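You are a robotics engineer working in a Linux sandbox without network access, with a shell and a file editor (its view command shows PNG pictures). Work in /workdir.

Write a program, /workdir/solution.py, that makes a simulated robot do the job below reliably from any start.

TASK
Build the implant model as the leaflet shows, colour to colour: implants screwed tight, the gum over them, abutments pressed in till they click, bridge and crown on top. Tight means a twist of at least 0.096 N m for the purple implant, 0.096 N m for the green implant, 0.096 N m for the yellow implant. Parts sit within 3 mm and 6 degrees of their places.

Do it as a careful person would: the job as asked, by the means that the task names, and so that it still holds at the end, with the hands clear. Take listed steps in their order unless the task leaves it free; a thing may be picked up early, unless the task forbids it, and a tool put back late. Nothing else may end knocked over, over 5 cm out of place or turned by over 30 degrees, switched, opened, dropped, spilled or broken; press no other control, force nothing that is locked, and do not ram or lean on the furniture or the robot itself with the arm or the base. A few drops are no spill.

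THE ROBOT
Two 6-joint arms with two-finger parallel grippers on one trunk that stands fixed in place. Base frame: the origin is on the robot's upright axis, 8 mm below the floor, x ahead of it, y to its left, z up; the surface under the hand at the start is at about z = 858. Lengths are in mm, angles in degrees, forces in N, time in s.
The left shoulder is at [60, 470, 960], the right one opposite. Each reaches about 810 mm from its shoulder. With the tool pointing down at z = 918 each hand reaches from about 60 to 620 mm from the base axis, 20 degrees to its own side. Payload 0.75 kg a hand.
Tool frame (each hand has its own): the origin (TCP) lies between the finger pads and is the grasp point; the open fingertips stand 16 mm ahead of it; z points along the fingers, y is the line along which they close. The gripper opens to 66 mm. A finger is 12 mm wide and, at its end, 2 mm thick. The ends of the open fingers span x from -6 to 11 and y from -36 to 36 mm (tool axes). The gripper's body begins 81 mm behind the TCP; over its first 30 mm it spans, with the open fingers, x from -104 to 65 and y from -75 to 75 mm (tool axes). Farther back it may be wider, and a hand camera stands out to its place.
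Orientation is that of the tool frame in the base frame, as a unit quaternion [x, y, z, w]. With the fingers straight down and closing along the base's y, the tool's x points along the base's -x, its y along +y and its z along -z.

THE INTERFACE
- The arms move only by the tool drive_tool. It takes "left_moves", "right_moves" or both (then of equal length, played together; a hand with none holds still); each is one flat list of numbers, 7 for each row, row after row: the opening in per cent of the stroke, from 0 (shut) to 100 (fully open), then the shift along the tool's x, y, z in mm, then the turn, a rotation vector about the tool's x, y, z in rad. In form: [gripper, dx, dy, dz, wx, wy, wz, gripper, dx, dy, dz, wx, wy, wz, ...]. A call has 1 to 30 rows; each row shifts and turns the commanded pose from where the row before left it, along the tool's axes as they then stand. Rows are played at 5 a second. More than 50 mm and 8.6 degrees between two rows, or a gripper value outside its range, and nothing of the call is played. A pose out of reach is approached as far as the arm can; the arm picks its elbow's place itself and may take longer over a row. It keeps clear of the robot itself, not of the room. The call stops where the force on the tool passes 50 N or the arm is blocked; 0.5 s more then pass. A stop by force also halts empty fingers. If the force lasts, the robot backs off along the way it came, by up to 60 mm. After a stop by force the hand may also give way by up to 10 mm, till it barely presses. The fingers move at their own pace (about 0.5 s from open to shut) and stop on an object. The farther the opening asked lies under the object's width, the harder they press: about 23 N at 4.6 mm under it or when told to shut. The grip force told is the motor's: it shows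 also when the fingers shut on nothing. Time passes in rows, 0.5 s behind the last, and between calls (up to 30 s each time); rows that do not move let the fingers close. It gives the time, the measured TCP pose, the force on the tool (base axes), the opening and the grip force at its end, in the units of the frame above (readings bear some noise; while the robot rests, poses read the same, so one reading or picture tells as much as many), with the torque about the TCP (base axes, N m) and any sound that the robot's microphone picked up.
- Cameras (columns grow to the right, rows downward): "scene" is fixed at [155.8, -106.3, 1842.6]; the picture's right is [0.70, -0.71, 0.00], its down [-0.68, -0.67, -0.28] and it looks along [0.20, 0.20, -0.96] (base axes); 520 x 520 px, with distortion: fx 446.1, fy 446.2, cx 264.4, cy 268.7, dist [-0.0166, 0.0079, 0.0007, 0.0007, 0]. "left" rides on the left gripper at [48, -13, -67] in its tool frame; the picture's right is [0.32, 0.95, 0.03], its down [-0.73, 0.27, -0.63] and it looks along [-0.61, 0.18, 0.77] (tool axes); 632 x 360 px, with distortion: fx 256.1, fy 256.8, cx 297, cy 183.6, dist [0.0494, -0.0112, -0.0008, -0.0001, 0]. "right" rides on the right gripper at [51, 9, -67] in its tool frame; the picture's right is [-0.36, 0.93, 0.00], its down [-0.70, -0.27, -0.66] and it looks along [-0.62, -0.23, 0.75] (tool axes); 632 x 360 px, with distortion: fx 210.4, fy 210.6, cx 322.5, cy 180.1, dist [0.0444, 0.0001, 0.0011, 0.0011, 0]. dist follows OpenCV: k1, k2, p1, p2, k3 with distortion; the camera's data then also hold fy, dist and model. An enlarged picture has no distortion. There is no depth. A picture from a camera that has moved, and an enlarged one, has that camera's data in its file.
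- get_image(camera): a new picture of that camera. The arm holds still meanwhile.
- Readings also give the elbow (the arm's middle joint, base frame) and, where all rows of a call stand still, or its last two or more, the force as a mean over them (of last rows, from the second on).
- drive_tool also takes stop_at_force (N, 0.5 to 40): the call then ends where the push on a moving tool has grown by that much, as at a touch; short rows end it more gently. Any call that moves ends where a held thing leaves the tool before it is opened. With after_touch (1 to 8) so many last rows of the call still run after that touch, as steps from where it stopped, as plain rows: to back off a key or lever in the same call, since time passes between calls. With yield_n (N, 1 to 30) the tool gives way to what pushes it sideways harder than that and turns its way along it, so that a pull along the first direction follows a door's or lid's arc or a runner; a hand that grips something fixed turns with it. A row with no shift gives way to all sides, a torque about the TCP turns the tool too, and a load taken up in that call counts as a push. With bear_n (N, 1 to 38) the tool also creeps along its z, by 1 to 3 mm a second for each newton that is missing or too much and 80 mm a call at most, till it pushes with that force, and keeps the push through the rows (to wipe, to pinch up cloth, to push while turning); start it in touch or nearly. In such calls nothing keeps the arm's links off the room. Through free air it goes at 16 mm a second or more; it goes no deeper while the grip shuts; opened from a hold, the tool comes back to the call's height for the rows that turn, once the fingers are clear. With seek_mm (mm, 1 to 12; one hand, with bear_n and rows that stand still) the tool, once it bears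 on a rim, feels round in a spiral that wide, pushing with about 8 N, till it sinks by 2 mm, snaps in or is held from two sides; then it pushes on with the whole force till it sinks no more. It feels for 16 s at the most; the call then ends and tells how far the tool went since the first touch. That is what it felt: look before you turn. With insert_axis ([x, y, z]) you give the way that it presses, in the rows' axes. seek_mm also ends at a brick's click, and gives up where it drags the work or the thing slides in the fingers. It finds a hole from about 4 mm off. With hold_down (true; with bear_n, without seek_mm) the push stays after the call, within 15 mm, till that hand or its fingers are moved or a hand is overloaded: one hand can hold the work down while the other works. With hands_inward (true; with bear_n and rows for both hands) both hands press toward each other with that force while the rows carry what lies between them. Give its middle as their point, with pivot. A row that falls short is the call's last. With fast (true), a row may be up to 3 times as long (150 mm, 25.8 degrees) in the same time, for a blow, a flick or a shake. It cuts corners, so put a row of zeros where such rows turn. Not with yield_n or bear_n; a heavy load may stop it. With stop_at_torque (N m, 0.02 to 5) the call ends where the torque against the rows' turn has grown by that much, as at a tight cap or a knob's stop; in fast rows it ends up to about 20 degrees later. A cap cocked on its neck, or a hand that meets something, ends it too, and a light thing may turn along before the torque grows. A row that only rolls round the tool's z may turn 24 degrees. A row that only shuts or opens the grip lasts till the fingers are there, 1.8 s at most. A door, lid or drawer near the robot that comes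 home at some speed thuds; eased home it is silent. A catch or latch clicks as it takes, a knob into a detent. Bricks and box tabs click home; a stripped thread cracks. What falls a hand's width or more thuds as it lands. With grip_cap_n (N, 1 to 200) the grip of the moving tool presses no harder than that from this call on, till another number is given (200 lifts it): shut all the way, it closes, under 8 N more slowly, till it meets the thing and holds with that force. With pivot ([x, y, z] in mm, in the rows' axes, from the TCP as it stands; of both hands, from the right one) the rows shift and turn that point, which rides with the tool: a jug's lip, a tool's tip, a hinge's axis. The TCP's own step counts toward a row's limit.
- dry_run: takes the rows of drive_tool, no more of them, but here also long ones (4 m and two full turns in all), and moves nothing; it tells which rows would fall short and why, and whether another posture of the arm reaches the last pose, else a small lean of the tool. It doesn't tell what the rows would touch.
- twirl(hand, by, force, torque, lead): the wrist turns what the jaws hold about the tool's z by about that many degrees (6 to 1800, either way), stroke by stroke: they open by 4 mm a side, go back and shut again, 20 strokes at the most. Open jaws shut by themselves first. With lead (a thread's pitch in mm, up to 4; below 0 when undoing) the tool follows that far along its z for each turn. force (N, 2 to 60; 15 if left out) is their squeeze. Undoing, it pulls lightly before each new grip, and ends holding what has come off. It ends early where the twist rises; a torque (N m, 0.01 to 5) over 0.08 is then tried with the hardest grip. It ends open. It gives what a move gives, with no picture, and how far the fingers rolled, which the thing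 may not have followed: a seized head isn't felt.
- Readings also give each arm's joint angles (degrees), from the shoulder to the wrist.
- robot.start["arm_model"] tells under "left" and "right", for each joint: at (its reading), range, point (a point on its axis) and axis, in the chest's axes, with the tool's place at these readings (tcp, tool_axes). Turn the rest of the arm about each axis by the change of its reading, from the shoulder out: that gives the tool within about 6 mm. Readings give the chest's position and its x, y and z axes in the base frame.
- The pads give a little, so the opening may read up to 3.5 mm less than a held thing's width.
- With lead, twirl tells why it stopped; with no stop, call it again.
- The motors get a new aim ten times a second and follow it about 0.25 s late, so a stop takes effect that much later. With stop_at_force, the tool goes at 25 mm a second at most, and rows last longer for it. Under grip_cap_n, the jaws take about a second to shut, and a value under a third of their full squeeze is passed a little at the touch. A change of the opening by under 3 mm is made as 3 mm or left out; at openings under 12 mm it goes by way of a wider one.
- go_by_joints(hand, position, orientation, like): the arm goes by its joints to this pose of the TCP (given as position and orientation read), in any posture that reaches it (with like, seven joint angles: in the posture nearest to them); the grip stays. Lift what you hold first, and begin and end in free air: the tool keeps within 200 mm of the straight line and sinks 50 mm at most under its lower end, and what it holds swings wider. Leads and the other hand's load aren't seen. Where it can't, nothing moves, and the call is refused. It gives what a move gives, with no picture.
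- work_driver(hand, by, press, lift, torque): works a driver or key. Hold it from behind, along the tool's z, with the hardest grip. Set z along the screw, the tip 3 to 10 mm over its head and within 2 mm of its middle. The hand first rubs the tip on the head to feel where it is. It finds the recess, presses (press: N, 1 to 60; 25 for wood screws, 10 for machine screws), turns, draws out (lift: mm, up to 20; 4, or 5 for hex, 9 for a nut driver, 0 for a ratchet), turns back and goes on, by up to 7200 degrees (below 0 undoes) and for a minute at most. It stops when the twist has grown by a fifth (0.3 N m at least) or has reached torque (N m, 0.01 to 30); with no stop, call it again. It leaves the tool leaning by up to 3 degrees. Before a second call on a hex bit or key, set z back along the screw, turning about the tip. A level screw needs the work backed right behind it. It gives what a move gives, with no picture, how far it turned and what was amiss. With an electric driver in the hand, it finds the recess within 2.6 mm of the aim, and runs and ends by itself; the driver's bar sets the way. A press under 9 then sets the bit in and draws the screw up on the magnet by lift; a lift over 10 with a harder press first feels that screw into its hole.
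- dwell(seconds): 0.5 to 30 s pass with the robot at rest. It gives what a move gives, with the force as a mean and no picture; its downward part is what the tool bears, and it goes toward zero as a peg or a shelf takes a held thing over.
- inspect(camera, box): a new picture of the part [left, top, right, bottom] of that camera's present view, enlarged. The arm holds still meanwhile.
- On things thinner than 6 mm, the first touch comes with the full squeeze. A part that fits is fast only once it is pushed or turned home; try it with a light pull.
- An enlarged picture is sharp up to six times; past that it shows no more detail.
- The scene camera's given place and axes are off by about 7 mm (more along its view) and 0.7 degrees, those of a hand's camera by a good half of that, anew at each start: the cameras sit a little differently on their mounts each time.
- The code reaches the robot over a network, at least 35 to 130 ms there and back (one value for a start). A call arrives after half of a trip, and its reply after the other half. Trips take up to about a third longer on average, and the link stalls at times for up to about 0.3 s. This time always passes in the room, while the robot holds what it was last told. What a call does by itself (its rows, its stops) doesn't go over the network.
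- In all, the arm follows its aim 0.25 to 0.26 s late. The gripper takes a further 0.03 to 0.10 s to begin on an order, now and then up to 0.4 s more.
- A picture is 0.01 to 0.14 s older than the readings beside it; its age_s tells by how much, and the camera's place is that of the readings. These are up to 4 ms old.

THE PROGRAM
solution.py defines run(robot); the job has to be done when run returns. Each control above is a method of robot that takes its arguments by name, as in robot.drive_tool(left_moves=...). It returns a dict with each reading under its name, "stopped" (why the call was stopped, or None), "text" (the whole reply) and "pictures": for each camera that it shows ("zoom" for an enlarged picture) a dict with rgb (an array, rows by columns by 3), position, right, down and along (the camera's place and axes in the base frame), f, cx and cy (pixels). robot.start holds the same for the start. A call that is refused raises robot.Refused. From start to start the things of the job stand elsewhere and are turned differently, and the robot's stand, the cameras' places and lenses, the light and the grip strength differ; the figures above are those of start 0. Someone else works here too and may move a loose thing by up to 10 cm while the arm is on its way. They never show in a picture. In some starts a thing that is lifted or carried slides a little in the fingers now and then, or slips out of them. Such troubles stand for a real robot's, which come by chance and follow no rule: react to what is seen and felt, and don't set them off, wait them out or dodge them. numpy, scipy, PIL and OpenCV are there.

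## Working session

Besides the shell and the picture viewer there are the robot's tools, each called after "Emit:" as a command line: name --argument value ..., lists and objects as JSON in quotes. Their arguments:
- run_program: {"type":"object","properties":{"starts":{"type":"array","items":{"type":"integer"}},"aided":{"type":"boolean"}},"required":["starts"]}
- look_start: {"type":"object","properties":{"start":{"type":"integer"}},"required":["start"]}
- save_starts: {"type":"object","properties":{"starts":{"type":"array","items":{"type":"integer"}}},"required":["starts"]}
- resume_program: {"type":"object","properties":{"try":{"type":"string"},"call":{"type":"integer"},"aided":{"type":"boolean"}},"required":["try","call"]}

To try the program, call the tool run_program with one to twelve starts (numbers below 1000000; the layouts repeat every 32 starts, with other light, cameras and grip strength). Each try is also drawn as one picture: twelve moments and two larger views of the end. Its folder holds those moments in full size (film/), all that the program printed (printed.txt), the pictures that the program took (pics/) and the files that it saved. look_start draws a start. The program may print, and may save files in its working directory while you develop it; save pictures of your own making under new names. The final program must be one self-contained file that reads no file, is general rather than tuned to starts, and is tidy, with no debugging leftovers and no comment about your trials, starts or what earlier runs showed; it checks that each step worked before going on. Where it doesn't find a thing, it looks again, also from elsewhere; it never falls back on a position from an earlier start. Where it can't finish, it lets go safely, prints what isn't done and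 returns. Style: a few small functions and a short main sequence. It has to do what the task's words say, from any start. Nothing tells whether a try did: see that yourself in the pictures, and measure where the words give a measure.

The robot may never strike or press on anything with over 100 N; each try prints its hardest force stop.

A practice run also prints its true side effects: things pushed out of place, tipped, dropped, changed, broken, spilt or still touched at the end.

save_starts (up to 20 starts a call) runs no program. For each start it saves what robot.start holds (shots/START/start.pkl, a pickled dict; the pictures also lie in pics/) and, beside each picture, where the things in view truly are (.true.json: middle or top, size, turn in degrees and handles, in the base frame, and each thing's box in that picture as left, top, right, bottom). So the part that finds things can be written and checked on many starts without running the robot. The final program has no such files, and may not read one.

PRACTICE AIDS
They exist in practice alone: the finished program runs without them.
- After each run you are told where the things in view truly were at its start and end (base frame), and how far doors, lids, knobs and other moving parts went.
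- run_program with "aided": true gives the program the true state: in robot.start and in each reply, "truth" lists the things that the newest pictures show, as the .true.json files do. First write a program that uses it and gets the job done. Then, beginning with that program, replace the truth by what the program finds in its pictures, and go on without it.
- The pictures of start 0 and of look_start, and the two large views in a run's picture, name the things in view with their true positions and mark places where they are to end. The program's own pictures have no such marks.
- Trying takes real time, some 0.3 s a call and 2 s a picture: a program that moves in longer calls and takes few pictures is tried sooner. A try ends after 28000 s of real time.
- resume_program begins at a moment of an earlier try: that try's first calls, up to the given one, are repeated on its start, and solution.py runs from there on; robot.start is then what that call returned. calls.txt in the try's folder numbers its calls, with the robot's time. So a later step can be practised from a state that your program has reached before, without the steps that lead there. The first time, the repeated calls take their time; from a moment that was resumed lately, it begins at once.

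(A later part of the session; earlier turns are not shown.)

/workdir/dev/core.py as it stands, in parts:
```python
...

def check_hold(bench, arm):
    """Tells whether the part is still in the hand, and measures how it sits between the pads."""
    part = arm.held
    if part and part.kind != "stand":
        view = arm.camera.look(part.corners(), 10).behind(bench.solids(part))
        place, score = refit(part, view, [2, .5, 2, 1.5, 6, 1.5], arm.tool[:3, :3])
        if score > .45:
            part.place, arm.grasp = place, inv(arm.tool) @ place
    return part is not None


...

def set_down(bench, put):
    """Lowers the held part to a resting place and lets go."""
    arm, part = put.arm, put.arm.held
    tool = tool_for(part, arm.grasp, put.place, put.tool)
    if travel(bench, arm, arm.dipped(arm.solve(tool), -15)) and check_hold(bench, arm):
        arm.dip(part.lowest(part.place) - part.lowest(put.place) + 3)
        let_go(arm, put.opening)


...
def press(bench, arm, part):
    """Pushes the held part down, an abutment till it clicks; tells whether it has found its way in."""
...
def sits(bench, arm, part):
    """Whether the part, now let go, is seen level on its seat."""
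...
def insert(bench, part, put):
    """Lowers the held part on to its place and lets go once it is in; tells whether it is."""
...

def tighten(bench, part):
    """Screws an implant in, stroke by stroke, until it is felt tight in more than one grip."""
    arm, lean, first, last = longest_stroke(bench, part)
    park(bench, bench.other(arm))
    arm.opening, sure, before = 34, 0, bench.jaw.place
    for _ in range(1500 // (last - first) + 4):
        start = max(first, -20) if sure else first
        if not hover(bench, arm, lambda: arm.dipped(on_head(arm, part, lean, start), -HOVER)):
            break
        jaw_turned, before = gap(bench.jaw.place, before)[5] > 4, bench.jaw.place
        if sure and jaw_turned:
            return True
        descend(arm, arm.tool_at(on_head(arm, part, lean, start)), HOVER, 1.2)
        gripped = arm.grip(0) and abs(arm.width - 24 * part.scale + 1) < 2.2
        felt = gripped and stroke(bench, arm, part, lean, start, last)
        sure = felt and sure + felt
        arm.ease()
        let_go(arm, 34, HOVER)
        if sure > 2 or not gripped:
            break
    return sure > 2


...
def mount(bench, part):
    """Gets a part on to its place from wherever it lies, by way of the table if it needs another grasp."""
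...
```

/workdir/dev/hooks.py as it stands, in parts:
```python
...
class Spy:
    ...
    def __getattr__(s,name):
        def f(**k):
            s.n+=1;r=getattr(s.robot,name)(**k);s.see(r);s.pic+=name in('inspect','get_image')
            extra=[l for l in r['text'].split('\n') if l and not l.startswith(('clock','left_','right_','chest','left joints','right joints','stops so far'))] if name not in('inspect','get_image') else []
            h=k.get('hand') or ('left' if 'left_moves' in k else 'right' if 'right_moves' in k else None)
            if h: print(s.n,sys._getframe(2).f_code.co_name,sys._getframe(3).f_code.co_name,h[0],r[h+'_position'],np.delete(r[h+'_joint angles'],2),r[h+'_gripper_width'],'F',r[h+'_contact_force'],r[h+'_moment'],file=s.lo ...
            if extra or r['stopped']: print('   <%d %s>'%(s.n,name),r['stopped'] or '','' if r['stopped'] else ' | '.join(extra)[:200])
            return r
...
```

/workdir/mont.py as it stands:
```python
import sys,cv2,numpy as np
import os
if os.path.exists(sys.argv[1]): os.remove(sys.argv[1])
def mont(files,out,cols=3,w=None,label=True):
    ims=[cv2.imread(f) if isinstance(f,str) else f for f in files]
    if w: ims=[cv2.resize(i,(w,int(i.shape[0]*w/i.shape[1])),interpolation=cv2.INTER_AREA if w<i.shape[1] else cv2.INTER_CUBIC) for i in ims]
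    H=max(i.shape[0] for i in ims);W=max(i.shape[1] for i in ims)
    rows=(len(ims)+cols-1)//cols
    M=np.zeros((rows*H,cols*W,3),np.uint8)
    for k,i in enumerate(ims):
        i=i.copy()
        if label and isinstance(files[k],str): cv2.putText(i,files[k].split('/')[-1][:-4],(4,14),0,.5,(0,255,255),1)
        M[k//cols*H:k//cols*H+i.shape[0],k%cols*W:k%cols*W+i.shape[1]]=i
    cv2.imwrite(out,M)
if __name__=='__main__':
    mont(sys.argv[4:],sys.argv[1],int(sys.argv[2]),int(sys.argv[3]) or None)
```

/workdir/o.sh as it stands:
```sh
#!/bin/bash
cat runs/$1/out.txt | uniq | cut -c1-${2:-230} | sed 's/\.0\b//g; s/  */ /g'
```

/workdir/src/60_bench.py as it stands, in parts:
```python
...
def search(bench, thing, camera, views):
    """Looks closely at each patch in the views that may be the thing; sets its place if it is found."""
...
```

Emit:
run_program --starts '[3,21,32,34,38,42,45,39]' --aided true

```text
start 3: the program ran to its end; ended at 3752 s after 1689 calls; force stops 0; side effects: im gum is still touched; picture: runs/031_start3/film.png
truly, at the start (base frame, mm): 
truly, at the end (base frame, mm): 
truly, parts that move: teaching lamp swivel turns from -70 (shut) to 70 (open) degrees: -0 at the start, -0 to -0 on the way, -0 at the end; teaching lamp lower arm turns from -30 (shut) to 30 (open) degrees: 0 at the start, 0 to 0 on the way, 0 at the end; syringe screw plunger turns from 0 (shut) to 360 (open) degrees: 0 at the start, 0 to 0 on the way, 0 at the end; syringe screw plunger turns from 0 (shut) to 360 (open) degrees: 0 at the start, 0 to 0 on the way, 0 at the end; syringe screw plunger turns from 0 (shut) to 360 (open) degrees: 0 at the start, 0 to 0 on the way, 0 at the end; syringe screw plunger turns from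 0 (shut) to 360 (open) degrees: 0 at the start, 0 to 0 on the way, 0 at the end; syringe screw plunger turns from 0 (shut) to 360 (open) degrees: 0 at the start, 0 to 0 on the way, 0 at the end; end lamp swivel turns from -70 (shut) to 70 (open) degrees: 0 at the start, 0 to 0 on the way, 0 at the end
VERDICT 4 0

start 21: the program ran to its end; ended at 3401 s after 1617 calls; force stops 0; side effects: none; picture: runs/031_start21/film.png
truly, at the start (base frame, mm): gum mask middle [372.0, -344.0, 857.0], turned 6.0 degrees; single crown middle [636.0, 252.0, 866.0], turned -11.0 degrees; dental bridge middle [538.0, 179.0, 866.0], turned 65.0 degrees; purple implant middle [403.0, 156.0, 860.0], turned -54.0 degrees; green implant middle [508.0, 307.0, 861.0], turned -64.0 degrees; yellow implant middle [530.0, -1.0, 860.0], turned 56.0 degrees; green abutment middle [506.0, -167.0, 859.0], turned 164.0 degrees; yellow abutment middle [363.0, -11.0, 865.0], turned -40.0 degrees; purple abutment middle [522.0, -300.0, 859.0], turned -90.0 degrees; implant stand middle [457.0, 81.0, 874.0], turned -21.0 degrees; jawbone model middle [414.0, -84.0, 878.0], turned -104.0 degrees; abutment stand middle [394.0, -257.0, 860.0], turned -85.0 degrees; end lamp lower arm middle [660.0, -251.0, 1127.0], turned to 0.0 degrees (shut -30.0, open 30.0); implant model leaflet middle [688.0, -20.0, 980.0], turned -107.0 degrees; end lamp swivel middle [625.0, -266.0, 896.0], turned to 0.0 degrees (shut -70.0, open 70.0)
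truly, at the end (base frame, mm): gum mask middle [410.0, -86.0, 914.0], turned -104.0 degrees; single crown middle [636.0, 252.0, 866.0], turned -11.0 degrees; dental bridge middle [406.0, -105.0, 939.0], turned 76.0 degrees; purple implant middle [416.0, -65.0, 898.0], turned -148.0 degrees; yellow implant middle [551.0, 35.0, 860.0], turned -94.0 degrees; yellow abutment middle [363.0, -12.0, 865.0], turned -40.0 degrees; abutment stand middle [394.0, -257.0, 860.0], turned -85.0 degrees; jawbone model middle [411.0, -85.0, 878.0], turned -104.0 degrees; implant stand middle [457.0, 81.0, 874.0], turned -14.0 degrees
truly, parts that move: end lamp lower arm turns from -30 (shut) to 30 (open) degrees: 0 at the start, 0 to 0 on the way, 0 at the end; end lamp swivel turns from -70 (shut) to 70 (open) degrees: 0 at the start, 0 to 0 on the way, 0 at the end; syringe screw plunger turns from 0 (shut) to 360 (open) degrees: -0 at the start, -0 to -0 on the way, -0 at the end; syringe screw plunger turns from 0 (shut) to 360 (open) degrees: -0 at the start, -0 to -0 on the way, -0 at the end; teaching lamp swivel turns from -70 (shut) to 70 (open) degrees: -0 at the start, -0 to -0 on the way, -0 at the end; teaching lamp lower arm turns from -30 (shut) to 30 (open) degrees: 0 at the start, 0 to 0 on the way, 0 at the end; syringe screw plunger turns from 0 (shut) to 360 (open) degrees: -0 at the start, -0 to -0 on the way, -0 at the end; syringe screw plunger turns from 0 (shut) to 360 (open) degrees: 0 at the start, 0 to 0 on the way, 0 at the end
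VERDICT 3 0

start 32: the program ran to its end; ended at 2656 s after 1518 calls; force stops 0; side effects: im gum is still touched; picture: runs/031_start32/film.png
truly, at the start (base frame, mm): gum mask middle [390.0, -209.0, 865.0], turned -19.0 degrees; single crown middle [539.0, 391.0, 873.0], turned 174.0 degrees; dental bridge middle [458.0, 294.0, 873.0], turned 167.0 degrees; purple implant middle [559.0, 317.0, 868.0], turned 172.0 degrees; green implant middle [455.0, 407.0, 868.0], turned -39.0 degrees; yellow implant middle [513.0, -83.0, 868.0], turned 170.0 degrees; green abutment middle [490.0, -44.0, 872.0], turned -135.0 degrees; yellow abutment middle [527.0, -185.0, 872.0], turned 19.0 degrees; purple abutment middle [518.0, -262.0, 872.0], turned -43.0 degrees; abutment stand middle [409.0, -140.0, 867.0], turned -101.0 degrees; jawbone model middle [423.0, 24.0, 885.0], turned -101.0 degrees; implant stand middle [477.0, 196.0, 880.0], turned 64.0 degrees; end lamp lower arm middle [675.0, -140.0, 1135.0], turned to 0.0 degrees (shut -30.0, open 30.0); end lamp swivel middle [641.0, -155.0, 904.0], turned to 0.0 degrees (shut -70.0, open 70.0)
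truly, at the end (base frame, mm): gum mask middle [87.0, -176.0, 840.0], turned 85.0 degrees; single crown middle [430.0, 82.0, 942.0], turned -100.0 degrees; dental bridge middle [415.0, 6.0, 942.0], turned -100.0 degrees; purple implant middle [422.0, 44.0, 904.0], turned -102.0 degrees; purple abutment middle [422.0, 44.0, 930.0], turned 135.0 degrees; abutment stand middle [409.0, -140.0, 867.0], turned -101.0 degrees; jawbone model middle [419.0, 25.0, 885.0], turned -100.0 degrees; implant stand middle [477.0, 195.0, 880.0], turned 63.0 degrees
truly, parts that move: end lamp lower arm turns from -30 (shut) to 30 (open) degrees: 0 at the start, 0 to 0 on the way, 0 at the end; end lamp swivel turns from -70 (shut) to 70 (open) degrees: 0 at the start, 0 to 0 on the way, 0 at the end; syringe screw plunger turns from 0 (shut) to 360 (open) degrees: 0 at the start, 0 to 0 on the way, 0 at the end; syringe screw plunger turns from 0 (shut) to 360 (open) degrees: 0 at the start, 0 to 0 on the way, 0 at the end; syringe screw plunger turns from 0 (shut) to 360 (open) degrees: 0 at the start, 0 to 0 on the way, 0 at the end
VERDICT 1 0

start 34: the program ran to its end; ended at 1565 s after 991 calls; force stops 0; side effects: none; picture: runs/031_start34/film.png
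truly, at the start (base frame, mm): gum mask middle [507.0, -304.0, 864.0], turned -167.0 degrees; single crown middle [536.0, 131.0, 873.0], turned -135.0 degrees; dental bridge middle [382.0, 352.0, 873.0], turned 172.0 degrees; purple implant middle [468.0, 100.0, 867.0], turned 51.0 degrees; green implant middle [412.0, 203.0, 868.0], turned -179.0 degrees; yellow implant middle [392.0, 298.0, 867.0], turned -26.0 degrees; green abutment middle [347.0, -272.0, 866.0], turned 147.0 degrees; yellow abutment middle [535.0, 89.0, 866.0], turned -39.0 degrees; purple abutment middle [467.0, 27.0, 867.0], turned -148.0 degrees; implant stand middle [379.0, 116.0, 874.0], turned -93.0 degrees; jawbone model middle [385.0, -45.0, 884.0], turned -102.0 degrees; abutment stand middle [387.0, -197.0, 880.0], turned -121.0 degrees; end lamp lower arm middle [649.0, -173.0, 1135.0], turned to 0.0 degrees (shut -30.0, open 30.0); end lamp swivel middle [616.0, -191.0, 903.0], turned to 0.0 degrees (shut -70.0, open 70.0); implant model leaflet middle [671.0, 106.0, 983.0], turned -97.0 degrees
truly, at the end (base frame, mm): gum mask middle [379.0, -41.0, 917.0], turned -97.0 degrees; single crown middle [386.0, 18.0, 942.0], turned 83.0 degrees; dental bridge middle [376.0, -59.0, 942.0], turned -97.0 degrees; purple implant middle [381.0, -21.0, 903.0], turned -117.0 degrees; green implant middle [372.0, -98.0, 903.0], turned -171.0 degrees; yellow implant middle [386.0, 18.0, 903.0], turned -127.0 degrees; yellow abutment middle [386.0, 18.0, 929.0], turned 29.0 degrees; purple abutment middle [381.0, -21.0, 929.0], turned 115.0 degrees; implant stand middle [354.0, 115.0, 874.0], turned -93.0 degrees; abutment stand middle [387.0, -197.0, 880.0], turned -121.0 degrees; jawbone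 model middle [379.0, -40.0, 884.0], turned -97.0 degrees
truly, parts that move: end lamp lower arm turns from -30 (shut) to 30 (open) degrees: 0 at the start, 0 to 0 on the way, 0 at the end; end lamp swivel turns from -70 (shut) to 70 (open) degrees: 0 at the start, 0 to 0 on the way, 0 at the end; teaching lamp swivel turns from -70 (shut) to 70 (open) degrees: -0 at the start, -0 to -0 on the way, -0 at the end; syringe screw plunger turns from 0 (shut) to 360 (open) degrees: -0 at the start, -0 to -0 on the way, -0 at the end
VERDICT OK 0

start 38: the program ran to its end; ended at 2120 s after 1030 calls; force stops 1, the hardest at 68 N; side effects: none; picture: runs/031_start38/film.png
truly, at the start (base frame, mm): gum mask middle [401.0, -402.0, 850.0], turned -24.0 degrees; single crown middle [530.0, 108.0, 859.0], turned 94.0 degrees; dental bridge middle [486.0, 244.0, 859.0], turned -126.0 degrees; purple implant middle [399.0, 5.0, 853.0], turned -68.0 degrees; green implant middle [560.0, -245.0, 854.0], turned 110.0 degrees; yellow implant middle [434.0, 140.0, 853.0], turned 85.0 degrees; green abutment middle [327.0, -257.0, 852.0], turned -147.0 degrees; yellow abutment middle [408.0, -361.0, 853.0], turned -170.0 degrees; purple abutment middle [510.0, -154.0, 858.0], turned -134.0 degrees; implant stand middle [493.0, 29.0, 861.0], turned -112.0 degrees; jawbone model middle [439.0, -130.0, 871.0], turned -100.0 degrees; abutment stand middle [426.0, -292.0, 853.0], turned -92.0 degrees; end lamp lower arm middle [691.0, -288.0, 1120.0], turned to 0.0 degrees (shut -30.0, open 30.0); implant model leaflet middle [712.0, -13.0, 972.0], turned -94.0 degrees
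truly, at the end (base frame, mm): gum mask middle [436.0, -131.0, 907.0], turned -101.0 degrees; single crown middle [447.0, -70.0, 933.0], turned 78.0 degrees; dental bridge middle [489.0, 100.0, 859.0], turned 11.0 degrees; purple implant middle [439.0, -111.0, 891.0], turned 128.0 degrees; green implant middle [425.0, -192.0, 891.0], turned 15.0 degrees; yellow implant middle [447.0, -70.0, 891.0], turned 13.0 degrees; green abutment middle [425.0, -192.0, 919.0], turned -45.0 degrees; purple abutment middle [439.0, -111.0, 919.0], turned -83.0 degrees; jawbone model middle [436.0, -131.0, 871.0], turned -100.0 degrees; abutment stand middle [426.0, -292.0, 853.0], turned -92.0 degrees
truly, parts that move: end lamp lower arm turns from -30 (shut) to 30 (open) degrees: 0 at the start, 0 to 0 on the way, 0 at the end; end lamp swivel turns from -70 (shut) to 70 (open) degrees: 0 at the start, 0 to 0 on the way, 0 at the end
VERDICT 1 0

start 42: the program ran to its end; ended at 2045 s after 1211 calls; force stops 2, the hardest at 62 N; side effects: none; picture: runs/031_start42/film.png
truly, at the start (base frame, mm): gum mask middle [390.0, -242.0, 864.0], turned -13.0 degrees; single crown middle [433.0, 348.0, 872.0], turned 22.0 degrees; dental bridge middle [341.0, 282.0, 872.0], turned 178.0 degrees; purple implant middle [461.0, 290.0, 867.0], turned 170.0 degrees; green implant middle [456.0, 81.0, 867.0], turned -89.0 degrees; yellow implant middle [329.0, 339.0, 866.0], turned 5.0 degrees; green abutment middle [518.0, -128.0, 865.0], turned 31.0 degrees; yellow abutment middle [474.0, -227.0, 871.0], turned -94.0 degrees; purple abutment middle [415.0, -195.0, 871.0], turned 173.0 degrees; jawbone model middle [360.0, 35.0, 884.0], turned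 -93.0 degrees; abutment stand middle [443.0, -155.0, 866.0], turned -110.0 degrees; implant stand middle [388.0, 204.0, 874.0], turned -85.0 degrees; end lamp lower arm middle [634.0, -84.0, 1134.0], turned to 0.0 degrees (shut -30.0, open 30.0); end lamp swivel middle [603.0, -105.0, 902.0], turned to 0.0 degrees (shut -70.0, open 70.0); implant model leaflet middle [612.0, 223.0, 986.0], turned -90.0 degrees
truly, at the end (base frame, mm): gum mask middle [361.0, 38.0, 918.0], turned -91.0 degrees; single crown middle [363.0, 98.0, 944.0], turned 87.0 degrees; dental bridge middle [341.0, 282.0, 872.0], turned 178.0 degrees; purple implant middle [361.0, 58.0, 904.0], turned -25.0 degrees; green implant middle [210.0, 7.0, 56.0], turned -80.0 degrees; yellow implant middle [363.0, 98.0, 904.0], turned -31.0 degrees; green abutment middle [358.0, -22.0, 917.0], turned -38.0 degrees; purple abutment middle [361.0, 58.0, 931.0], turned -13.0 degrees; jawbone model middle [360.0, 38.0, 884.0], turned -93.0 degrees; implant stand middle [388.0, 204.0, 874.0], turned -85.0 degrees; abutment stand middle [431.0, -176.0, 866.0], turned -110.0 degrees
truly, parts that move: end lamp lower arm turns from -30 (shut) to 30 (open) degrees: 0 at the start, 0 to 0 on the way, 0 at the end; end lamp swivel turns from -70 (shut) to 70 (open) degrees: 0 at the start, 0 to 0 on the way, 0 at the end; teaching lamp swivel turns from -70 (shut) to 70 (open) degrees: -0 at the start, -0 to -0 on the way, -0 at the end; teaching lamp lower arm turns from -30 (shut) to 30 (open) degrees: 0 at the start, 0 to 0 on the way, 0 at the end
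VERDICT 3 0

start 45: the program ran to its end; ended at 1963 s after 1270 calls; force stops 0; side effects: im crown on the floor; im stand a was pushed out of place; picture: runs/031_start45/film.png
truly, at the start (base frame, mm): gum mask middle [392.0, -259.0, 861.0], turned -27.0 degrees; single crown middle [431.0, 268.0, 870.0], turned -147.0 degrees; dental bridge middle [550.0, -9.0, 870.0], turned -110.0 degrees; purple implant middle [438.0, 212.0, 864.0], turned -19.0 degrees; green implant middle [544.0, 318.0, 864.0], turned 76.0 degrees; yellow implant middle [498.0, 377.0, 864.0], turned 113.0 degrees; green abutment middle [367.0, 35.0, 863.0], turned -114.0 degrees; yellow abutment middle [492.0, -219.0, 863.0], turned 57.0 degrees; purple abutment middle [523.0, -90.0, 868.0], turned 19.0 degrees; abutment stand middle [453.0, -177.0, 864.0], turned -94.0 degrees; jawbone model middle [438.0, -6.0, 881.0], turned -101.0 degrees; implant stand middle [493.0, 157.0, 877.0], turned -156.0 degrees; end lamp lower arm middle [686.0, -167.0, 1132.0], turned to 0.0 degrees (shut -30.0, open 30.0); end lamp swivel middle [651.0, -182.0, 900.0], turned to 0.0 degrees (shut -70.0, open 70.0); implant model leaflet middle [727.0, 68.0, 986.0], turned -97.0 degrees
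truly, at the end (base frame, mm): gum mask middle [437.0, -5.0, 914.0], turned -101.0 degrees; single crown middle [704.0, 720.0, 20.0], turned -53.0 degrees; dental bridge middle [433.0, -24.0, 938.0], turned -101.0 degrees; purple implant middle [441.0, 14.0, 900.0], turned -28.0 degrees; green implant middle [426.0, -62.0, 900.0], turned 127.0 degrees; yellow implant middle [448.0, 53.0, 900.0], turned -7.0 degrees; green abutment middle [426.0, -62.0, 926.0], turned -97.0 degrees; yellow abutment middle [448.0, 53.0, 926.0], turned 101.0 degrees; implant stand middle [455.0, 226.0, 877.0], turned -50.0 degrees; abutment stand middle [453.0, -175.0, 864.0], turned -93.0 degrees; jawbone model middle [437.0, -5.0, 881.0], turned -101.0 degrees
truly, parts that move: end lamp lower arm turns from -30 (shut) to 30 (open) degrees: 0 at the start, 0 to 0 on the way, 0 at the end; end lamp swivel turns from -70 (shut) to 70 (open) degrees: 0 at the start, 0 to 0 on the way, 0 at the end; teaching lamp swivel turns from -70 (shut) to 70 (open) degrees: -0 at the start, -0 to -0 on the way, -0 at the end; syringe screw plunger turns from 0 (shut) to 360 (open) degrees: 0 at the start, 0 to 0 on the way, 0 at the end; syringe screw plunger turns from 0 (shut) to 360 (open) degrees: 0 at the start, 0 to 0 on the way, 0 at the end; syringe screw plunger turns from 0 (shut) to 360 (open) degrees: 0 at the start, 0 to 0 on the way, 0 at the end; teaching lamp lower arm turns from -30 (shut) to 30 (open) degrees: 0 at the start, 0 to 0 on the way, 0 at the end; syringe screw plunger turns from 0 (shut) to 360 (open) degrees: -0 at the start, -0 to -0 on the way, -0 at the end
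VERDICT 1 0

start 39: the program ran to its end; ended at 1663 s after 1071 calls; force stops 0; side effects: none; picture: runs/031_start39/film.png
truly, at the start (base frame, mm): gum mask middle [405.0, -295.0, 859.0], turned -2.0 degrees; single crown middle [432.0, 319.0, 868.0], turned 17.0 degrees; dental bridge middle [492.0, 195.0, 868.0], turned 1.0 degrees; purple implant middle [333.0, 36.0, 862.0], turned -112.0 degrees; green implant middle [528.0, 285.0, 863.0], turned -78.0 degrees; yellow implant middle [531.0, -63.0, 862.0], turned 76.0 degrees; green abutment middle [475.0, -235.0, 861.0], turned -172.0 degrees; yellow abutment middle [479.0, 26.0, 861.0], turned -164.0 degrees; purple abutment middle [510.0, -268.0, 861.0], turned -148.0 degrees; abutment stand middle [406.0, -190.0, 862.0], turned -91.0 degrees; jawbone model middle [413.0, -46.0, 879.0], turned -93.0 degrees; implant stand middle [445.0, 124.0, 875.0], turned -168.0 degrees; end lamp lower arm middle [681.0, -174.0, 1130.0], turned to 0.0 degrees (shut -30.0, open 30.0); end lamp swivel middle [649.0, -194.0, 898.0], turned to 0.0 degrees (shut -70.0, open 70.0); implant model leaflet middle [676.0, 72.0, 982.0], turned -95.0 degrees
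truly, at the end (base frame, mm): gum mask middle [410.0, -47.0, 913.0], turned -94.0 degrees; single crown middle [414.0, 13.0, 938.0], turned -94.0 degrees; dental bridge middle [492.0, 195.0, 868.0], turned 1.0 degrees; purple implant middle [412.0, -26.0, 899.0], turned -136.0 degrees; green implant middle [407.0, -105.0, 899.0], turned -102.0 degrees; yellow implant middle [415.0, 13.0, 899.0], turned -72.0 degrees; green abutment middle [186.0, 63.0, 55.0], turned 86.0 degrees; yellow abutment middle [415.0, 13.0, 925.0], turned -31.0 degrees; purple abutment middle [412.0, -26.0, 925.0], turned -6.0 degrees; abutment stand middle [406.0, -190.0, 862.0], turned -91.0 degrees; jawbone model middle [411.0, -46.0, 879.0], turned -94.0 degrees; implant stand middle [445.0, 124.0, 875.0], turned -168.0 degrees
truly, parts that move: end lamp lower arm turns from -30 (shut) to 30 (open) degrees: 0 at the start, 0 to 0 on the way, 0 at the end; end lamp swivel turns from -70 (shut) to 70 (open) degrees: 0 at the start, 0 to 0 on the way, 0 at the end; syringe screw plunger turns from 0 (shut) to 360 (open) degrees: 0 at the start, 0 to 0 on the way, 0 at the end; syringe screw plunger turns from 0 (shut) to 360 (open) degrees: 0 at the start, 0 to 0 on the way, 0 at the end; teaching lamp swivel turns from -70 (shut) to 70 (open) degrees: -0 at the start, -0 to -0 on the way, -0 at the end; teaching lamp lower arm turns from -30 (shut) to 30 (open) degrees: 0 at the start, 0 to 0 on the way, 0 at the end; syringe screw plunger turns from 0 (shut) to 360 (open) degrees: 0 at the start, 0 to 0 on the way, 0 at the end; syringe screw plunger turns from 0 (shut) to 360 (open) degrees: 0 at the start, 0 to 0 on the way, 0 at the end
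VERDICT 2 0
```

```bash
cd /workdir; cat > s.sh <<'EOF'
#!/bin/bash
# short digest of a run: only the unusual lines, repeats folded
for r in "$@"; do echo "== $r"; ./o.sh $r 150 | grep -v -e SNAPSHOT -e ' V ' -e '\] grasp' -e '^ *= ' -e pressed -e 'insert -> True' -e 'tighten(' -e 'tighten -> True' -e 'plan \[' -e 'press(.*True' -e longest -e 'sits(.*True' -e '^ *tw ' -e 'heard: snap$' -e 'stops so far' -e 'lamp scene' -e '^scale' -e 'insert(' -e 'set_down(' -e 'check_hold(' -e 'search(.*\(left\|right\)' -e 'commanded pose is now' | sed -e 's/^\[\([0-9]*\) [0-9]*s\] mount(\(.\)[a-z]* \(.\).*/@\1\2\3/' -e 's/^\[\([0-9]*\) [0-9]*s\] mount(\(.*\))/@\1\2/' -e 's/ [0-9]*s\]/]/' -e 's/ -> False/!/' -e 's/\(yellow\|purple\|green\) \(i\|a\)[a-z]*/\1\2/' -e 's/\(visit\|descend\|take_up\|plan_aside\)(\([a-z]*\).*\(.\)$/\1(\2)\3/'| python -c "
import sys,re
last=None;out=''
for l in sys.stdin:
    l=l.strip();k=re.sub(r'[-\d.]+','',l)
    if k==last: out+='+';continue
    last=k;out+=('\n' if l[0]=='@' and len(out.split('\n')[-1])>40 else ' ')+l
print('\n'.join(x[:900] for x in out.split('\n')))"; done
EOF
./s.sh 031_start{3,21,32,34,38,42,45,39}
```

```text
== 031_start3
 @89yi [95] glimpse(left yellowi)!+++ [101] visit(left)! [104] sweep(yellowi) -> True
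@240pi @398gi @537gum CHAOS drop gum 558 dip row 3 of 10 [558] press(right gum) -> None [562] glimpse(right jaw)!++ [566] visit(right)! insert! [572] search(gum scene ())! <573 drive_tool> heard: thud [600] sweep(gum)! mount RAISED Trouble('the gum was not found')
@600ya [606] search(gum scene ())! [634] sweep(gum)! CHAOS drop yellowa 644 rise row 2 of 10 [644] take_up(yellowa)! [650] search(gum scene ())! [678] sweep(gum)! [693] search(gum scene ())! [721] sweep(gum)! [736] search(gum scene ())! [764] sweep(gum)! [775] descend(right)! [777] take_up(yellowa)! [783] search(gum scene ())! [811] sweep(gum)! [826] search(gum scene ())! [854] sweep(gum)! [869] search(gum scene ())! [897] sweep(gum)! [912] search(gum scene ())! [940] sweep(gum)! [955] search(gum scene ())! [983] sweep(gum)! [1001] search(gum scene ())! [1029] sweep(gum)! [1044] search(gum scene ())! [1072] sweep(gum)! [1087] search(gum scene ())! [1115] sweep(gum)! [1130] search(gum scene ())! [1158] sweep(gum)! [1172] search(gum scene ())! [1200] sweep(gum)! [1215] search(gum scene ())! [1243] sweep(gum)! [1259] search(gum scene ())! [1287] sweep(gum)! mount RAISED Trouble('the yellowa
@1295pa [1301] search(gum scene ())! [1329] sweep(gum)! [1330] plan_aside(low))+ [1353] search(gum scene ())! [1381] sweep(gum)! [1407] search(gum scene ())! [1435] sweep(gum)! [1457] press(left purplea)!++
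@1504ga [1510] search(gum scene ())! [1538] sweep(gum)! [1556] glimpse(right jaw)!
@1570bridge [1576] search(gum scene ())! [1604] sweep(gum)! CHAOS drop bridge 1612 rise row 1 of 10 [1612] take_up(bridge)! [1618] search(gum scene ())! [1646] sweep(gum)! [1684] low score sits 0.5 sits [ 0.1 -0.6 15.6] t0.7/94 h-179.7 SKIP crown VERDICT ['gum', 'bridge', 'crown', 'yellowa'] 0 real 7807.286014556885
== 031_start21
 [77] search(yellowa scene ())! @79yi [84] search(yellowa scene ())! [116] sweep(yellowa)! [118] glimpse(left yellowi)! [133] search(yellowa scene ())! [165] sweep(yellowa)! [167] glimpse(left yellowi)!+++ [173] visit(left)! [178] sweep(yellowi) -> True [186] glimpse(left yellowi)!+++ [192] visit(left)! [197] sweep(yellowi) -> True [204] search(yellowa scene ())! [236] sweep(yellowa)! [251] search(yellowa scene ())! [283] sweep(yellowa)! [289] glimpse(left yellowi)!++++ [308] search(yellowa scene ())! [340] sweep(yellowa)! [346] glimpse(left yellowi)! [357] search(yellowa scene ())! [389] sweep(yellowa)! [395] glimpse(left yellowi)!++ [410] search(yellowa scene ())! [442] sweep(yellowa)! [444] glimpse(left yellowi)!+++++++ [473] search(yellowa scene ())! [505] sweep(yellowa)! [520] search(yellowa scene ())! [552] sweep(yellowa)! [556] glimpse(left yellowi)!++ [573] search(yellowa scene (
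@976pi [983] search(yellowa scene ())! [1015] sweep(yellowa)! CHAOS drop purplei 1025 rise row 2 of 10 [1025] take_up(purplei)! [1032] search(yellowa scene ())! [1064] sweep(yellowa)!
@1221gi CHAOS drop greeni 1240 travel row 25 of 30 insert! [1259] take_up(greeni)!+ [1294] descend(right)! [1296] take_up(greeni)!
@1449gum sits [ 1. -0.9 0.5] t0.4/-22 h-0.3 SKIP yellowa
@1476pa @1509ga @1547bridge [1561] take_up(bridge)! CHAOS drop bridge 1579 travel row 2 of 30 [1598] glimpse(left jaw)! sits [-0.2 -0.7 16.4] t0.4/119 h179.8 SKIP crown VERDICT ['crown', 'yellowi', 'yellow abutment'] 0 real 4402.214119195938
== 031_start32
 [68] search(low stand scene ())! @84yi [87] search(low stand scene ())! [111] sweep(low stand) -> True [112] search(purplei scene ())! CHAOS drop yellowi 125 rise row 3 of 10 [125] take_up(yellowi)! [130] search(low stand scene ())!
@284pi [289] search(low stand scene ())! @440gi [445] search(low stand scene ())!
@600gum [605] search(low stand scene ())! CHAOS drop gum 630 dip row 3 of 10 [630] press(right gum) -> None [634] glimpse(right jaw)!++ [638] visit(right)! insert! [643] search(gum scene ())! [669] sweep(gum)! mount RAISED Trouble('the gum was not found')
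@669ya [674] search(gum scene ())! [700] sweep(gum)! [701] search(bridge scene ())! [701] search(low stand scene ())! CHAOS drop yellowa 719 travel row 12 of 30 <719 drive_tool> heard: thud [725] search(gum scene ())! [751] sweep(gum)! [752] search(bridge scene ())! [752] search(low stand scene ())! [779] search(gum scene ())! [805] sweep(gum)! [806] search(bridge scene ())! [806] search(low stand scene ())!
@838pa [843] search(gum scene ())! [869] sweep(gum)! [870] search(bridge scene ())! [870] search(low stand scene ())! [901] search(gum scene ())! [927] sweep(gum)! [928] search(bridge scene ())! [928] search(low stand scene ())!
@953ga [958] search(gum scene ())! [984] sweep(gum)! [985] search(bridge scene ())! [985] search(low stand scene ())! CHAOS drop greena 997 rise row 2 of 10 [997] take_up(greena)! [1002] search(gum scene ())! [1028] sweep(gum)! [1029] search(bridge scene ())! [1029] search(low stand scene ())! [1055] search(gum scene ())! [1081] sweep(gum)! [1082] search(bridge scene ())! [1082] search(low stand scene ())!
@1110bridge [1115] search(gum scene ())! [1141] sweep(gum)! [1142] search(bridge scene ())! [1145] sweep(bridge) -> True [1146] search(crown scene ())! [1146] search(low stand scene ())! CHAOS drop bridge 1155 rise row 4 of 10 [1155] take_up(bridge)! [1160] search(gum scene ())! [1186] sweep(gum)! [1187] search(bridge scene ())! [1207] sweep(bridge) -> True [1207] search(low stand scene ())! [1228] low score sits 0.58 [1228] sits(left bridge)! sits [-0.4 -0.1 18.3] t1.1/35 h179.9 [1238] press_on(bridge 15) -> None [1240] low score sits 0.58 [1240] sits(left bridge)! sits [-0.7 -0.2 18.7] t0.8/30 h179.8 [1245] search(gum scene ())! [1271] sweep(gum)! [1271] search(bridge scene ())! [1290] sweep(bridge) -> True [1290] search(low stand scene ())!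 [1294] glimpse(right bridge)! [1301] search(gum scene ())! [1327] sweep(gum)! [1327] search(bridge scene ())! [1374] sweep(bridge)! mount RAISED T
@1374crown [1379] search(gum scene ())! [1405] sweep(gum)! [1405] search(bridge scene ())! [1421] sweep(bridge) -> True [1421] search(low stand scene ())! [1428] glimpse(left bridge)!++ CHAOS drop crown 1443 travel row 9 of 22 insert! [1450] search(gum scene ())! [1476] sweep(gum)! [1476] search(bridge scene ())! [1477] search(low stand scene ())! [1481] glimpse(right bridge)!+ [1513] low score sits 0.55 sits [-1.3 -0.3 16. ] t0.7/30 h0.3 VERDICT ['gum'] 0 real 4982.4086561203
== 031_start34
 @79yi @253pi [259] plan_aside(tall))+ @418gi CHAOS drop greeni 436 rise row 3 of 10 [436] take_up(greeni)! [454] descend(left)! [456] take_up(greeni)!
@606gum CHAOS drop gum 620 rise row 3 of 10 [620] take_up(gum)! sits [1.2 0.2 0.1] t0.3/-170 h0
@656ya [662] plan_aside(crown))+ [693] descend(left)! [695] take_up(yellowa)!
@759pa CHAOS drop purplea 775 travel row 6 of 18 [799] low score check_hold 0.63
@814ga CHAOS drop greena 829 travel row 27 of 30 [830] glimpse(right jaw)!+ insert! [840] search(greena scene ())! [854] sweep(greena) -> True
@899bridge CHAOS drop bridge 912 rise row 0 of 10 [912] take_up(bridge)! sits [-0.3 -0.8 15.3] t0.8/106 h-0.2
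@945crown CHAOS drop crown 959 rise row 4 of 10 [959] take_up(crown)! sits [-0.4 -0.2 15.6] t1.1/38 h179.8 VERDICT OK 0 real 2145.7741146087646
== 031_start38
 @81yi @200pi @323gi @465gum CHAOS drop gum 478 rise row 3 of 10 [478] take_up(gum)! sits [-0.1 0.4 -0.4] t0.1/88 h-0
@510ya [530] low score check_hold 0.1 [537] press(right yellowa) -> None insert!
@595pa @653ga <669 drive_tool> stopped in row 1 (right hand): the force on the tool passed its limit at 68 N (the readings are from after the stop); the commande [672] take_up(greena)! CHAOS drop greena 691 travel row 3 of 13
@725bridge CHAOS drop bridge 742 travel row 17 of 30 insert! CHAOS drop crown 834 dip row 1 of 10 [891] plan_aside(tall))+ [908] plan_aside(crown))+ mount RAISED Trouble('the bridge would not go on its place')
@959crown [967] descend(left)! [969] take_up(crown)! sits [ 0.6 -0.7 17.2] t0.4/14 h-0.1 VERDICT ['bridge'] 0 real 3131.795933485031
== 031_start42
 @82yi @201pi @320gi [339] low score check_hold 0.13 tighten! [448] descend(right)! tighten! [461] descend(right)! tighten! [475] descend(right)! tighten! mount RAISED Trouble('the greeni did not get tight')
@484gum CHAOS drop gum 494 rise row 4 of 10 [494] take_up(gum)! [502] glimpse(right gum)!+++ [508] visit(right)! [511] sweep(gum) -> True [528] press(right gum)!+++++++++ insert! [687] press(left gum)!+ [705] glimpse(left jaw)!+ [722] press(left gum)!+++ [776] glimpse(left jaw)! <777 drive_tool> heard: thud, thud, thud [798] press(left gum)! [802] glimpse(left jaw)! <821 drive_tool> stopped in row 7 (left hand): the force on the tool passed its limit at 50 N (the readings are from after the stop); the commanded [827] press(left gum)! [855] low score sits 0.03 [855] sits(left gum)! sits [-21.6 -37.5 4.5] t5.3/31 h-0.9 [862] press_on(gum 15) ->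 None [864] low score sits 0.02 [864] sits(left gum)! sits [-21.6 -37.6 0. ] t5.3/31 h-0.9 sits [-0. 0. -0.5] t0.2/90 h-0.1
@891ya @946pa CHAOS drop purplea 983 rise row 2 of 10 [983] take_up(purplea)!
@1018ga CHAOS drop greena 1033 travel row 11 of 21 <1033 drive_tool> heard: thud insert! [1041] plan_aside(low))+ <1091 drive_tool> stopped in row 2 (right hand): the force on the tool passed its limit at 62 N (the readings are from after the stop); the command [1103] press_on(greena 45) -> None [1108] search(greena scene ())! [1152] sweep(greena)! mount RAISED Trouble('the greena was not found') SKIP bridge
@1152crown [1157] search(greena scene ())! [1185] sweep(greena)! sits [ 0.7 0.5 15.6] t1.4/-4 h-179.8 VERDICT ['bridge', 'greeni', 'green abutment'] 0 real 3107.483686208725
== 031_start45
 [68] search(low stand scene ())! @83yi [87] search(low stand scene ())! [102] sweep(low stand) -> True [103] search(yellowa scene ())!
@252pi [258] search(low stand scene ())! CHAOS drop purplei 267 rise row 2 of 10 [267] take_up(purplei)! [273] search(low stand scene ())!+
@470gi [476] search(low stand scene ())! CHAOS drop greeni 488 travel row 11 of 26 insert! [496] search(low stand scene ())!+
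@637gum [643] search(low stand scene ())! CHAOS drop gum 652 rise row 4 of 10 [652] take_up(gum)! [659] search(low stand scene ())! sits [ 0.9 -0.6 -0.1] t0.3/158 h-0.2
@684ya [690] search(low stand scene ())! CHAOS drop yellowa 706 travel row 10 of 25 <706 drive_tool> heard: thud [712] search(low stand scene ())!+
@775pa [781] search(low stand scene ())!+ [819] low score check_hold 0.69
@834ga [840] search(low stand scene ())! CHAOS drop greena 854 travel row 7 of 27 <854 drive_tool> heard: thud [860] search(low stand scene ())!+
@917bridge [923] search(low stand scene ())! CHAOS drop bridge 933 rise row 3 of 10 [933] take_up(bridge)! [940] search(low stand scene ())! sits [-0.7 0.2 15.5] t0.2/27 h179.8
@963crown [969] search(low stand scene ())! [987] descend(left)! [989] take_up(crown)! [995] search(low stand scene ())! CHAOS drop crown 1007 travel row 1 of 20 <1007 drive_tool> heard: thud, thud insert! [1014] search(crown scene ())! [1035] sweep(crown) -> True [1038] search(low stand scene ())! [1042] glimpse(left crown)!++ [1046] visit(left)! [1061] sweep(crown) -> True [1066] search(crown scene ())! [1086] sweep(crown) -> True [1091] glimpse(left crown)!++ [1095] visit(left)! [1137] sweep(crown)! [1143] search(crown scene ())! [1163] sweep(crown) -> True [1167] glimpse(left crown)!++ [1171] visit(left)! [1213] sweep(crown)! [1218] search(crown scene ())! [1265] sweep(crown)! mount RAISED Trouble('the crown was not found') VERDICT ['crown'] 0 real 2608.927624464035
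== 031_start39
 @79yi @359pi @583gi @816gum CHAOS drop gum 829 rise row 3 of 10 [829] take_up(gum)! sits [ 0.3 -0.1 0.1] t0.5/98 h0
@857ya [877] low score check_hold 0.58+ @918pa
@951ga CHAOS drop greena 972 travel row 1 of 24 <972 drive_tool> heard: thud insert! [978] search(greena scene ())! [1007] sweep(greena)! mount RAISED Trouble('the greena was not found') SKIP bridge
@1007crown [1013] search(greena scene ())! [1042] sweep(greena)! sits [-0.4 -0.1 15.9] t1.6/27 h179.7 VERDICT ['bridge', 'greena'] 0 real 2348.115959405899
```

```bash
cd /workdir
./o.sh 031_start21 170 | sed -n 1,60p | grep -v "search(\|SNAP" | grep -i "yellow\|plan" | head -30; ls runs/031_start21/fits | grep yellow | grep jpg | head -40 | tr '\n' ' '
```

```text
 = yellow implant [356.2 -7.8 894.6] t165.3/-22 h127.8 | err [-169.3 -9.3 13.6] true [530, -1, 860] 79 56
 = yellow abutment None | err None true [363, -11, 865] 180 -40
 = purple implant [417.7 142.3 857. ] t81.1/139 h114.7 | err [-2.1 -0.1 0.4] true [403, 156, 860] 81 -54
 = green implant [522.3 294. 858.2] t83.2/141 h141.3 | err [-3.1 0. -0.3] true [508, 307, 861] 83 -64
[79 95s] mount(yellow implant)
 [116 161s] sweep(yellow abutment) -> False
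 = yellow implant [361.7 -9.8 894.1] t174.1/-27 h-39.3 | err [-166.9 -10.2 12.6] true [530, -1, 860] 79 56
 [116] plan [361.7 -9.8 894.1] t174.1/-27 h-39.3 (<-6.7 left [356. -7. 892.] t66 o28 w14> <-5.7 left [458. 223. 863.] t41 o28 w14>) stage 6.7s
 [118 179s] glimpse(left yellow implant) -> False
 [120] plan [395.9 -23. 863.9] t91.1/158 h60.4 (<-0.4 left [357. -7. 867.] t24 o38 w24> <-1.8 left [425. -23. 934.] t68 o32 w24>) GOAL 2.1s
 [122] plan [361. -11. 888.8] t178.5/-11 h-120.7 (<-6.5 left [354. -10. 888.] t61 o28 w14> <-5.7 left [458. 223. 863.] t41 o28 w14>) stage 7.2s
 [124] plan [389.4 -3.8 858.3] t80.7/-162 h-176.9 (<-0.8 left [350. -17. 869.] t21 o38 w24> <-1.4 left [426. -23. 935.] t60 o32 w24>) GOAL 2.2s
 [126] plan [361.9 -10.6 888.6] t178/-36 h5.6 (<-6.5 left [356. -6. 887.] t62 o28 w14> <-5.7 left [458. 223. 863.] t41 o28 w14>) stage 7.2s
 [165 284s] sweep(yellow abutment) -> False
 = yellow implant [361.7 -10. 894.1] t174.2/-24 h-35 | err [-166.9 -10.3 12.6] true [530, -1, 860] 79 56
 [165] plan [361.7 -10. 894.1] t174.2/-24 h-35 (<-6.7 left [355. -7. 892.] t66 o28 w14> <-5.7 left [458. 223. 863.] t41 o28 w14>) stage 7.2s
 [167 303s] glimpse(left yellow implant) -> False
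 [169 306s] glimpse(left yellow implant) -> False
 [171 309s] glimpse(left yellow implant) -> False
0073_yellow_implant.jpg 0077_yellow_abutment.jpg 0083_yellow_implant.jpg 0084_yellow_abutment.jpg 0101_yellow_abutment.jpg 0104_yellow_abutment.jpg 0109_yellow_abutment.jpg 0112_yellow_abutment.jpg 0118_yellow_implant.jpg 0120_yellow_implant.jpg 0122_yellow_implant.jpg 0124_yellow_implant.jpg 0126_yellow_implant.jpg 0132_yellow_implant.jpg 0133_yellow_abutment.jpg 0150_yellow_abutment.jpg 0153_yellow_abutment.jpg 0158_yellow_abutment.jpg 0161_yellow_abutment.jpg 0167_yellow_implant.jpg 0169_yellow_implant.jpg 0171_yellow_implant.jpg 0173_yellow_implant.jpg 0178_yellow_implant.jpg 0182_yellow_implant.jpg 0184_yellow_implant.jpg 0186_yellow_implant.jpg 0188_yellow_implant.jpg 0190_yellow_implant.jpg 0192_yellow_implant.jpg 0197_yellow_implant.jpg 0203_yellow_implant.jpg 0204_yellow_abutment.jpg 0221_yellow_abutment.jpg 0224_yellow_abutment.jpg 0229_yellow_abutment.jpg 0232_yellow_abutment.jpg 0238_yellow_implant.jpg 0240_yellow_implant.jpg 0242_yellow_implant.jpg 
```

```bash
cd /workdir; f=runs/031_start21/fits; python mont.py tmp/m.png 4 330 $f/0073_yellow_implant.jpg $f/0077_yellow_abutment.jpg $f/0120_yellow_implant.jpg $f/0122_yellow_implant.jpg runs/031_start42/fits/033[0-9]_green_implant.jpg runs/031_start38/fits/052[0-9]_yellow_abutment.jpg runs/031_start38/fits/0530_yellow_abutment.jpg; ./o.sh 031_start42 150 | grep -A14 "mount(green implant" | cut -c1-130|tail -11;  ./o.sh 031_start38 150 | grep -A12 "mount(yellow abut" | cut -c1-130|tail -8
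```

```text
 [327] plan [437.1 72.3 865.6] t82.6/28 h48.6 (<1.5 left [471. 90. 876.] t0 o37 w23> <-2.8 left [351. -23. 939.] t83 o31 w23>) GOA
 [335] grasp [38.9 0.1 8.9] t98.2/-180 h160.8 21.5
 [335 542s] insert(green implant <-2.8 left [351. -23. 939.] t83 o31 w23>)
 [339] low score check_hold 0.13
 [339] grasp [38.9 0.1 8.9] t98.2/-180 h160.8 21.8
 [346 564s] press(left green implant) -> True
 pressed 346 tool [354. -23.5 933.2] t98.4/4 h172.9 lag [-0.1 0.3 0. -0.8 -0.2 -0. ] w 21.8 F [0.8, -5.6, 8.6] [0.1, -0.26, 0.26] 
 insert -> True
 [349 570s] tighten(green implant)
 [349 570s] longest_stroke(green implant) -> (right 0 -160 160)
 tighten -> False
 [526] grasp [25. 0.4 16.4] t105.3/-179 h-164.3 12.2
 [526 818s] insert(yellow abutment <-4.1 right [432. -67. 934.] t75 o22 w14>)
 [530] low score check_hold 0.1
 [530] grasp [25. 0.4 16.4] t105.3/-179 h-164.3 12.2
 <536 drive_tool> stopped in row 3 (right hand): the held thing left the tool; the commanded pose is now the measured one 
 [537 836s] press(right yellow abutment) -> None
 pressed 537 tool [428.4 -64. 928. ] t107.9/12 h-164.3 lag [ 0. -1.3 -0.3 -0. 0.1 0. ] w 0 F [0.1, 1.4, -1.6] [0.02, 0.02, -0.03] 
 [542 842s] check_hold(right) -> False
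```

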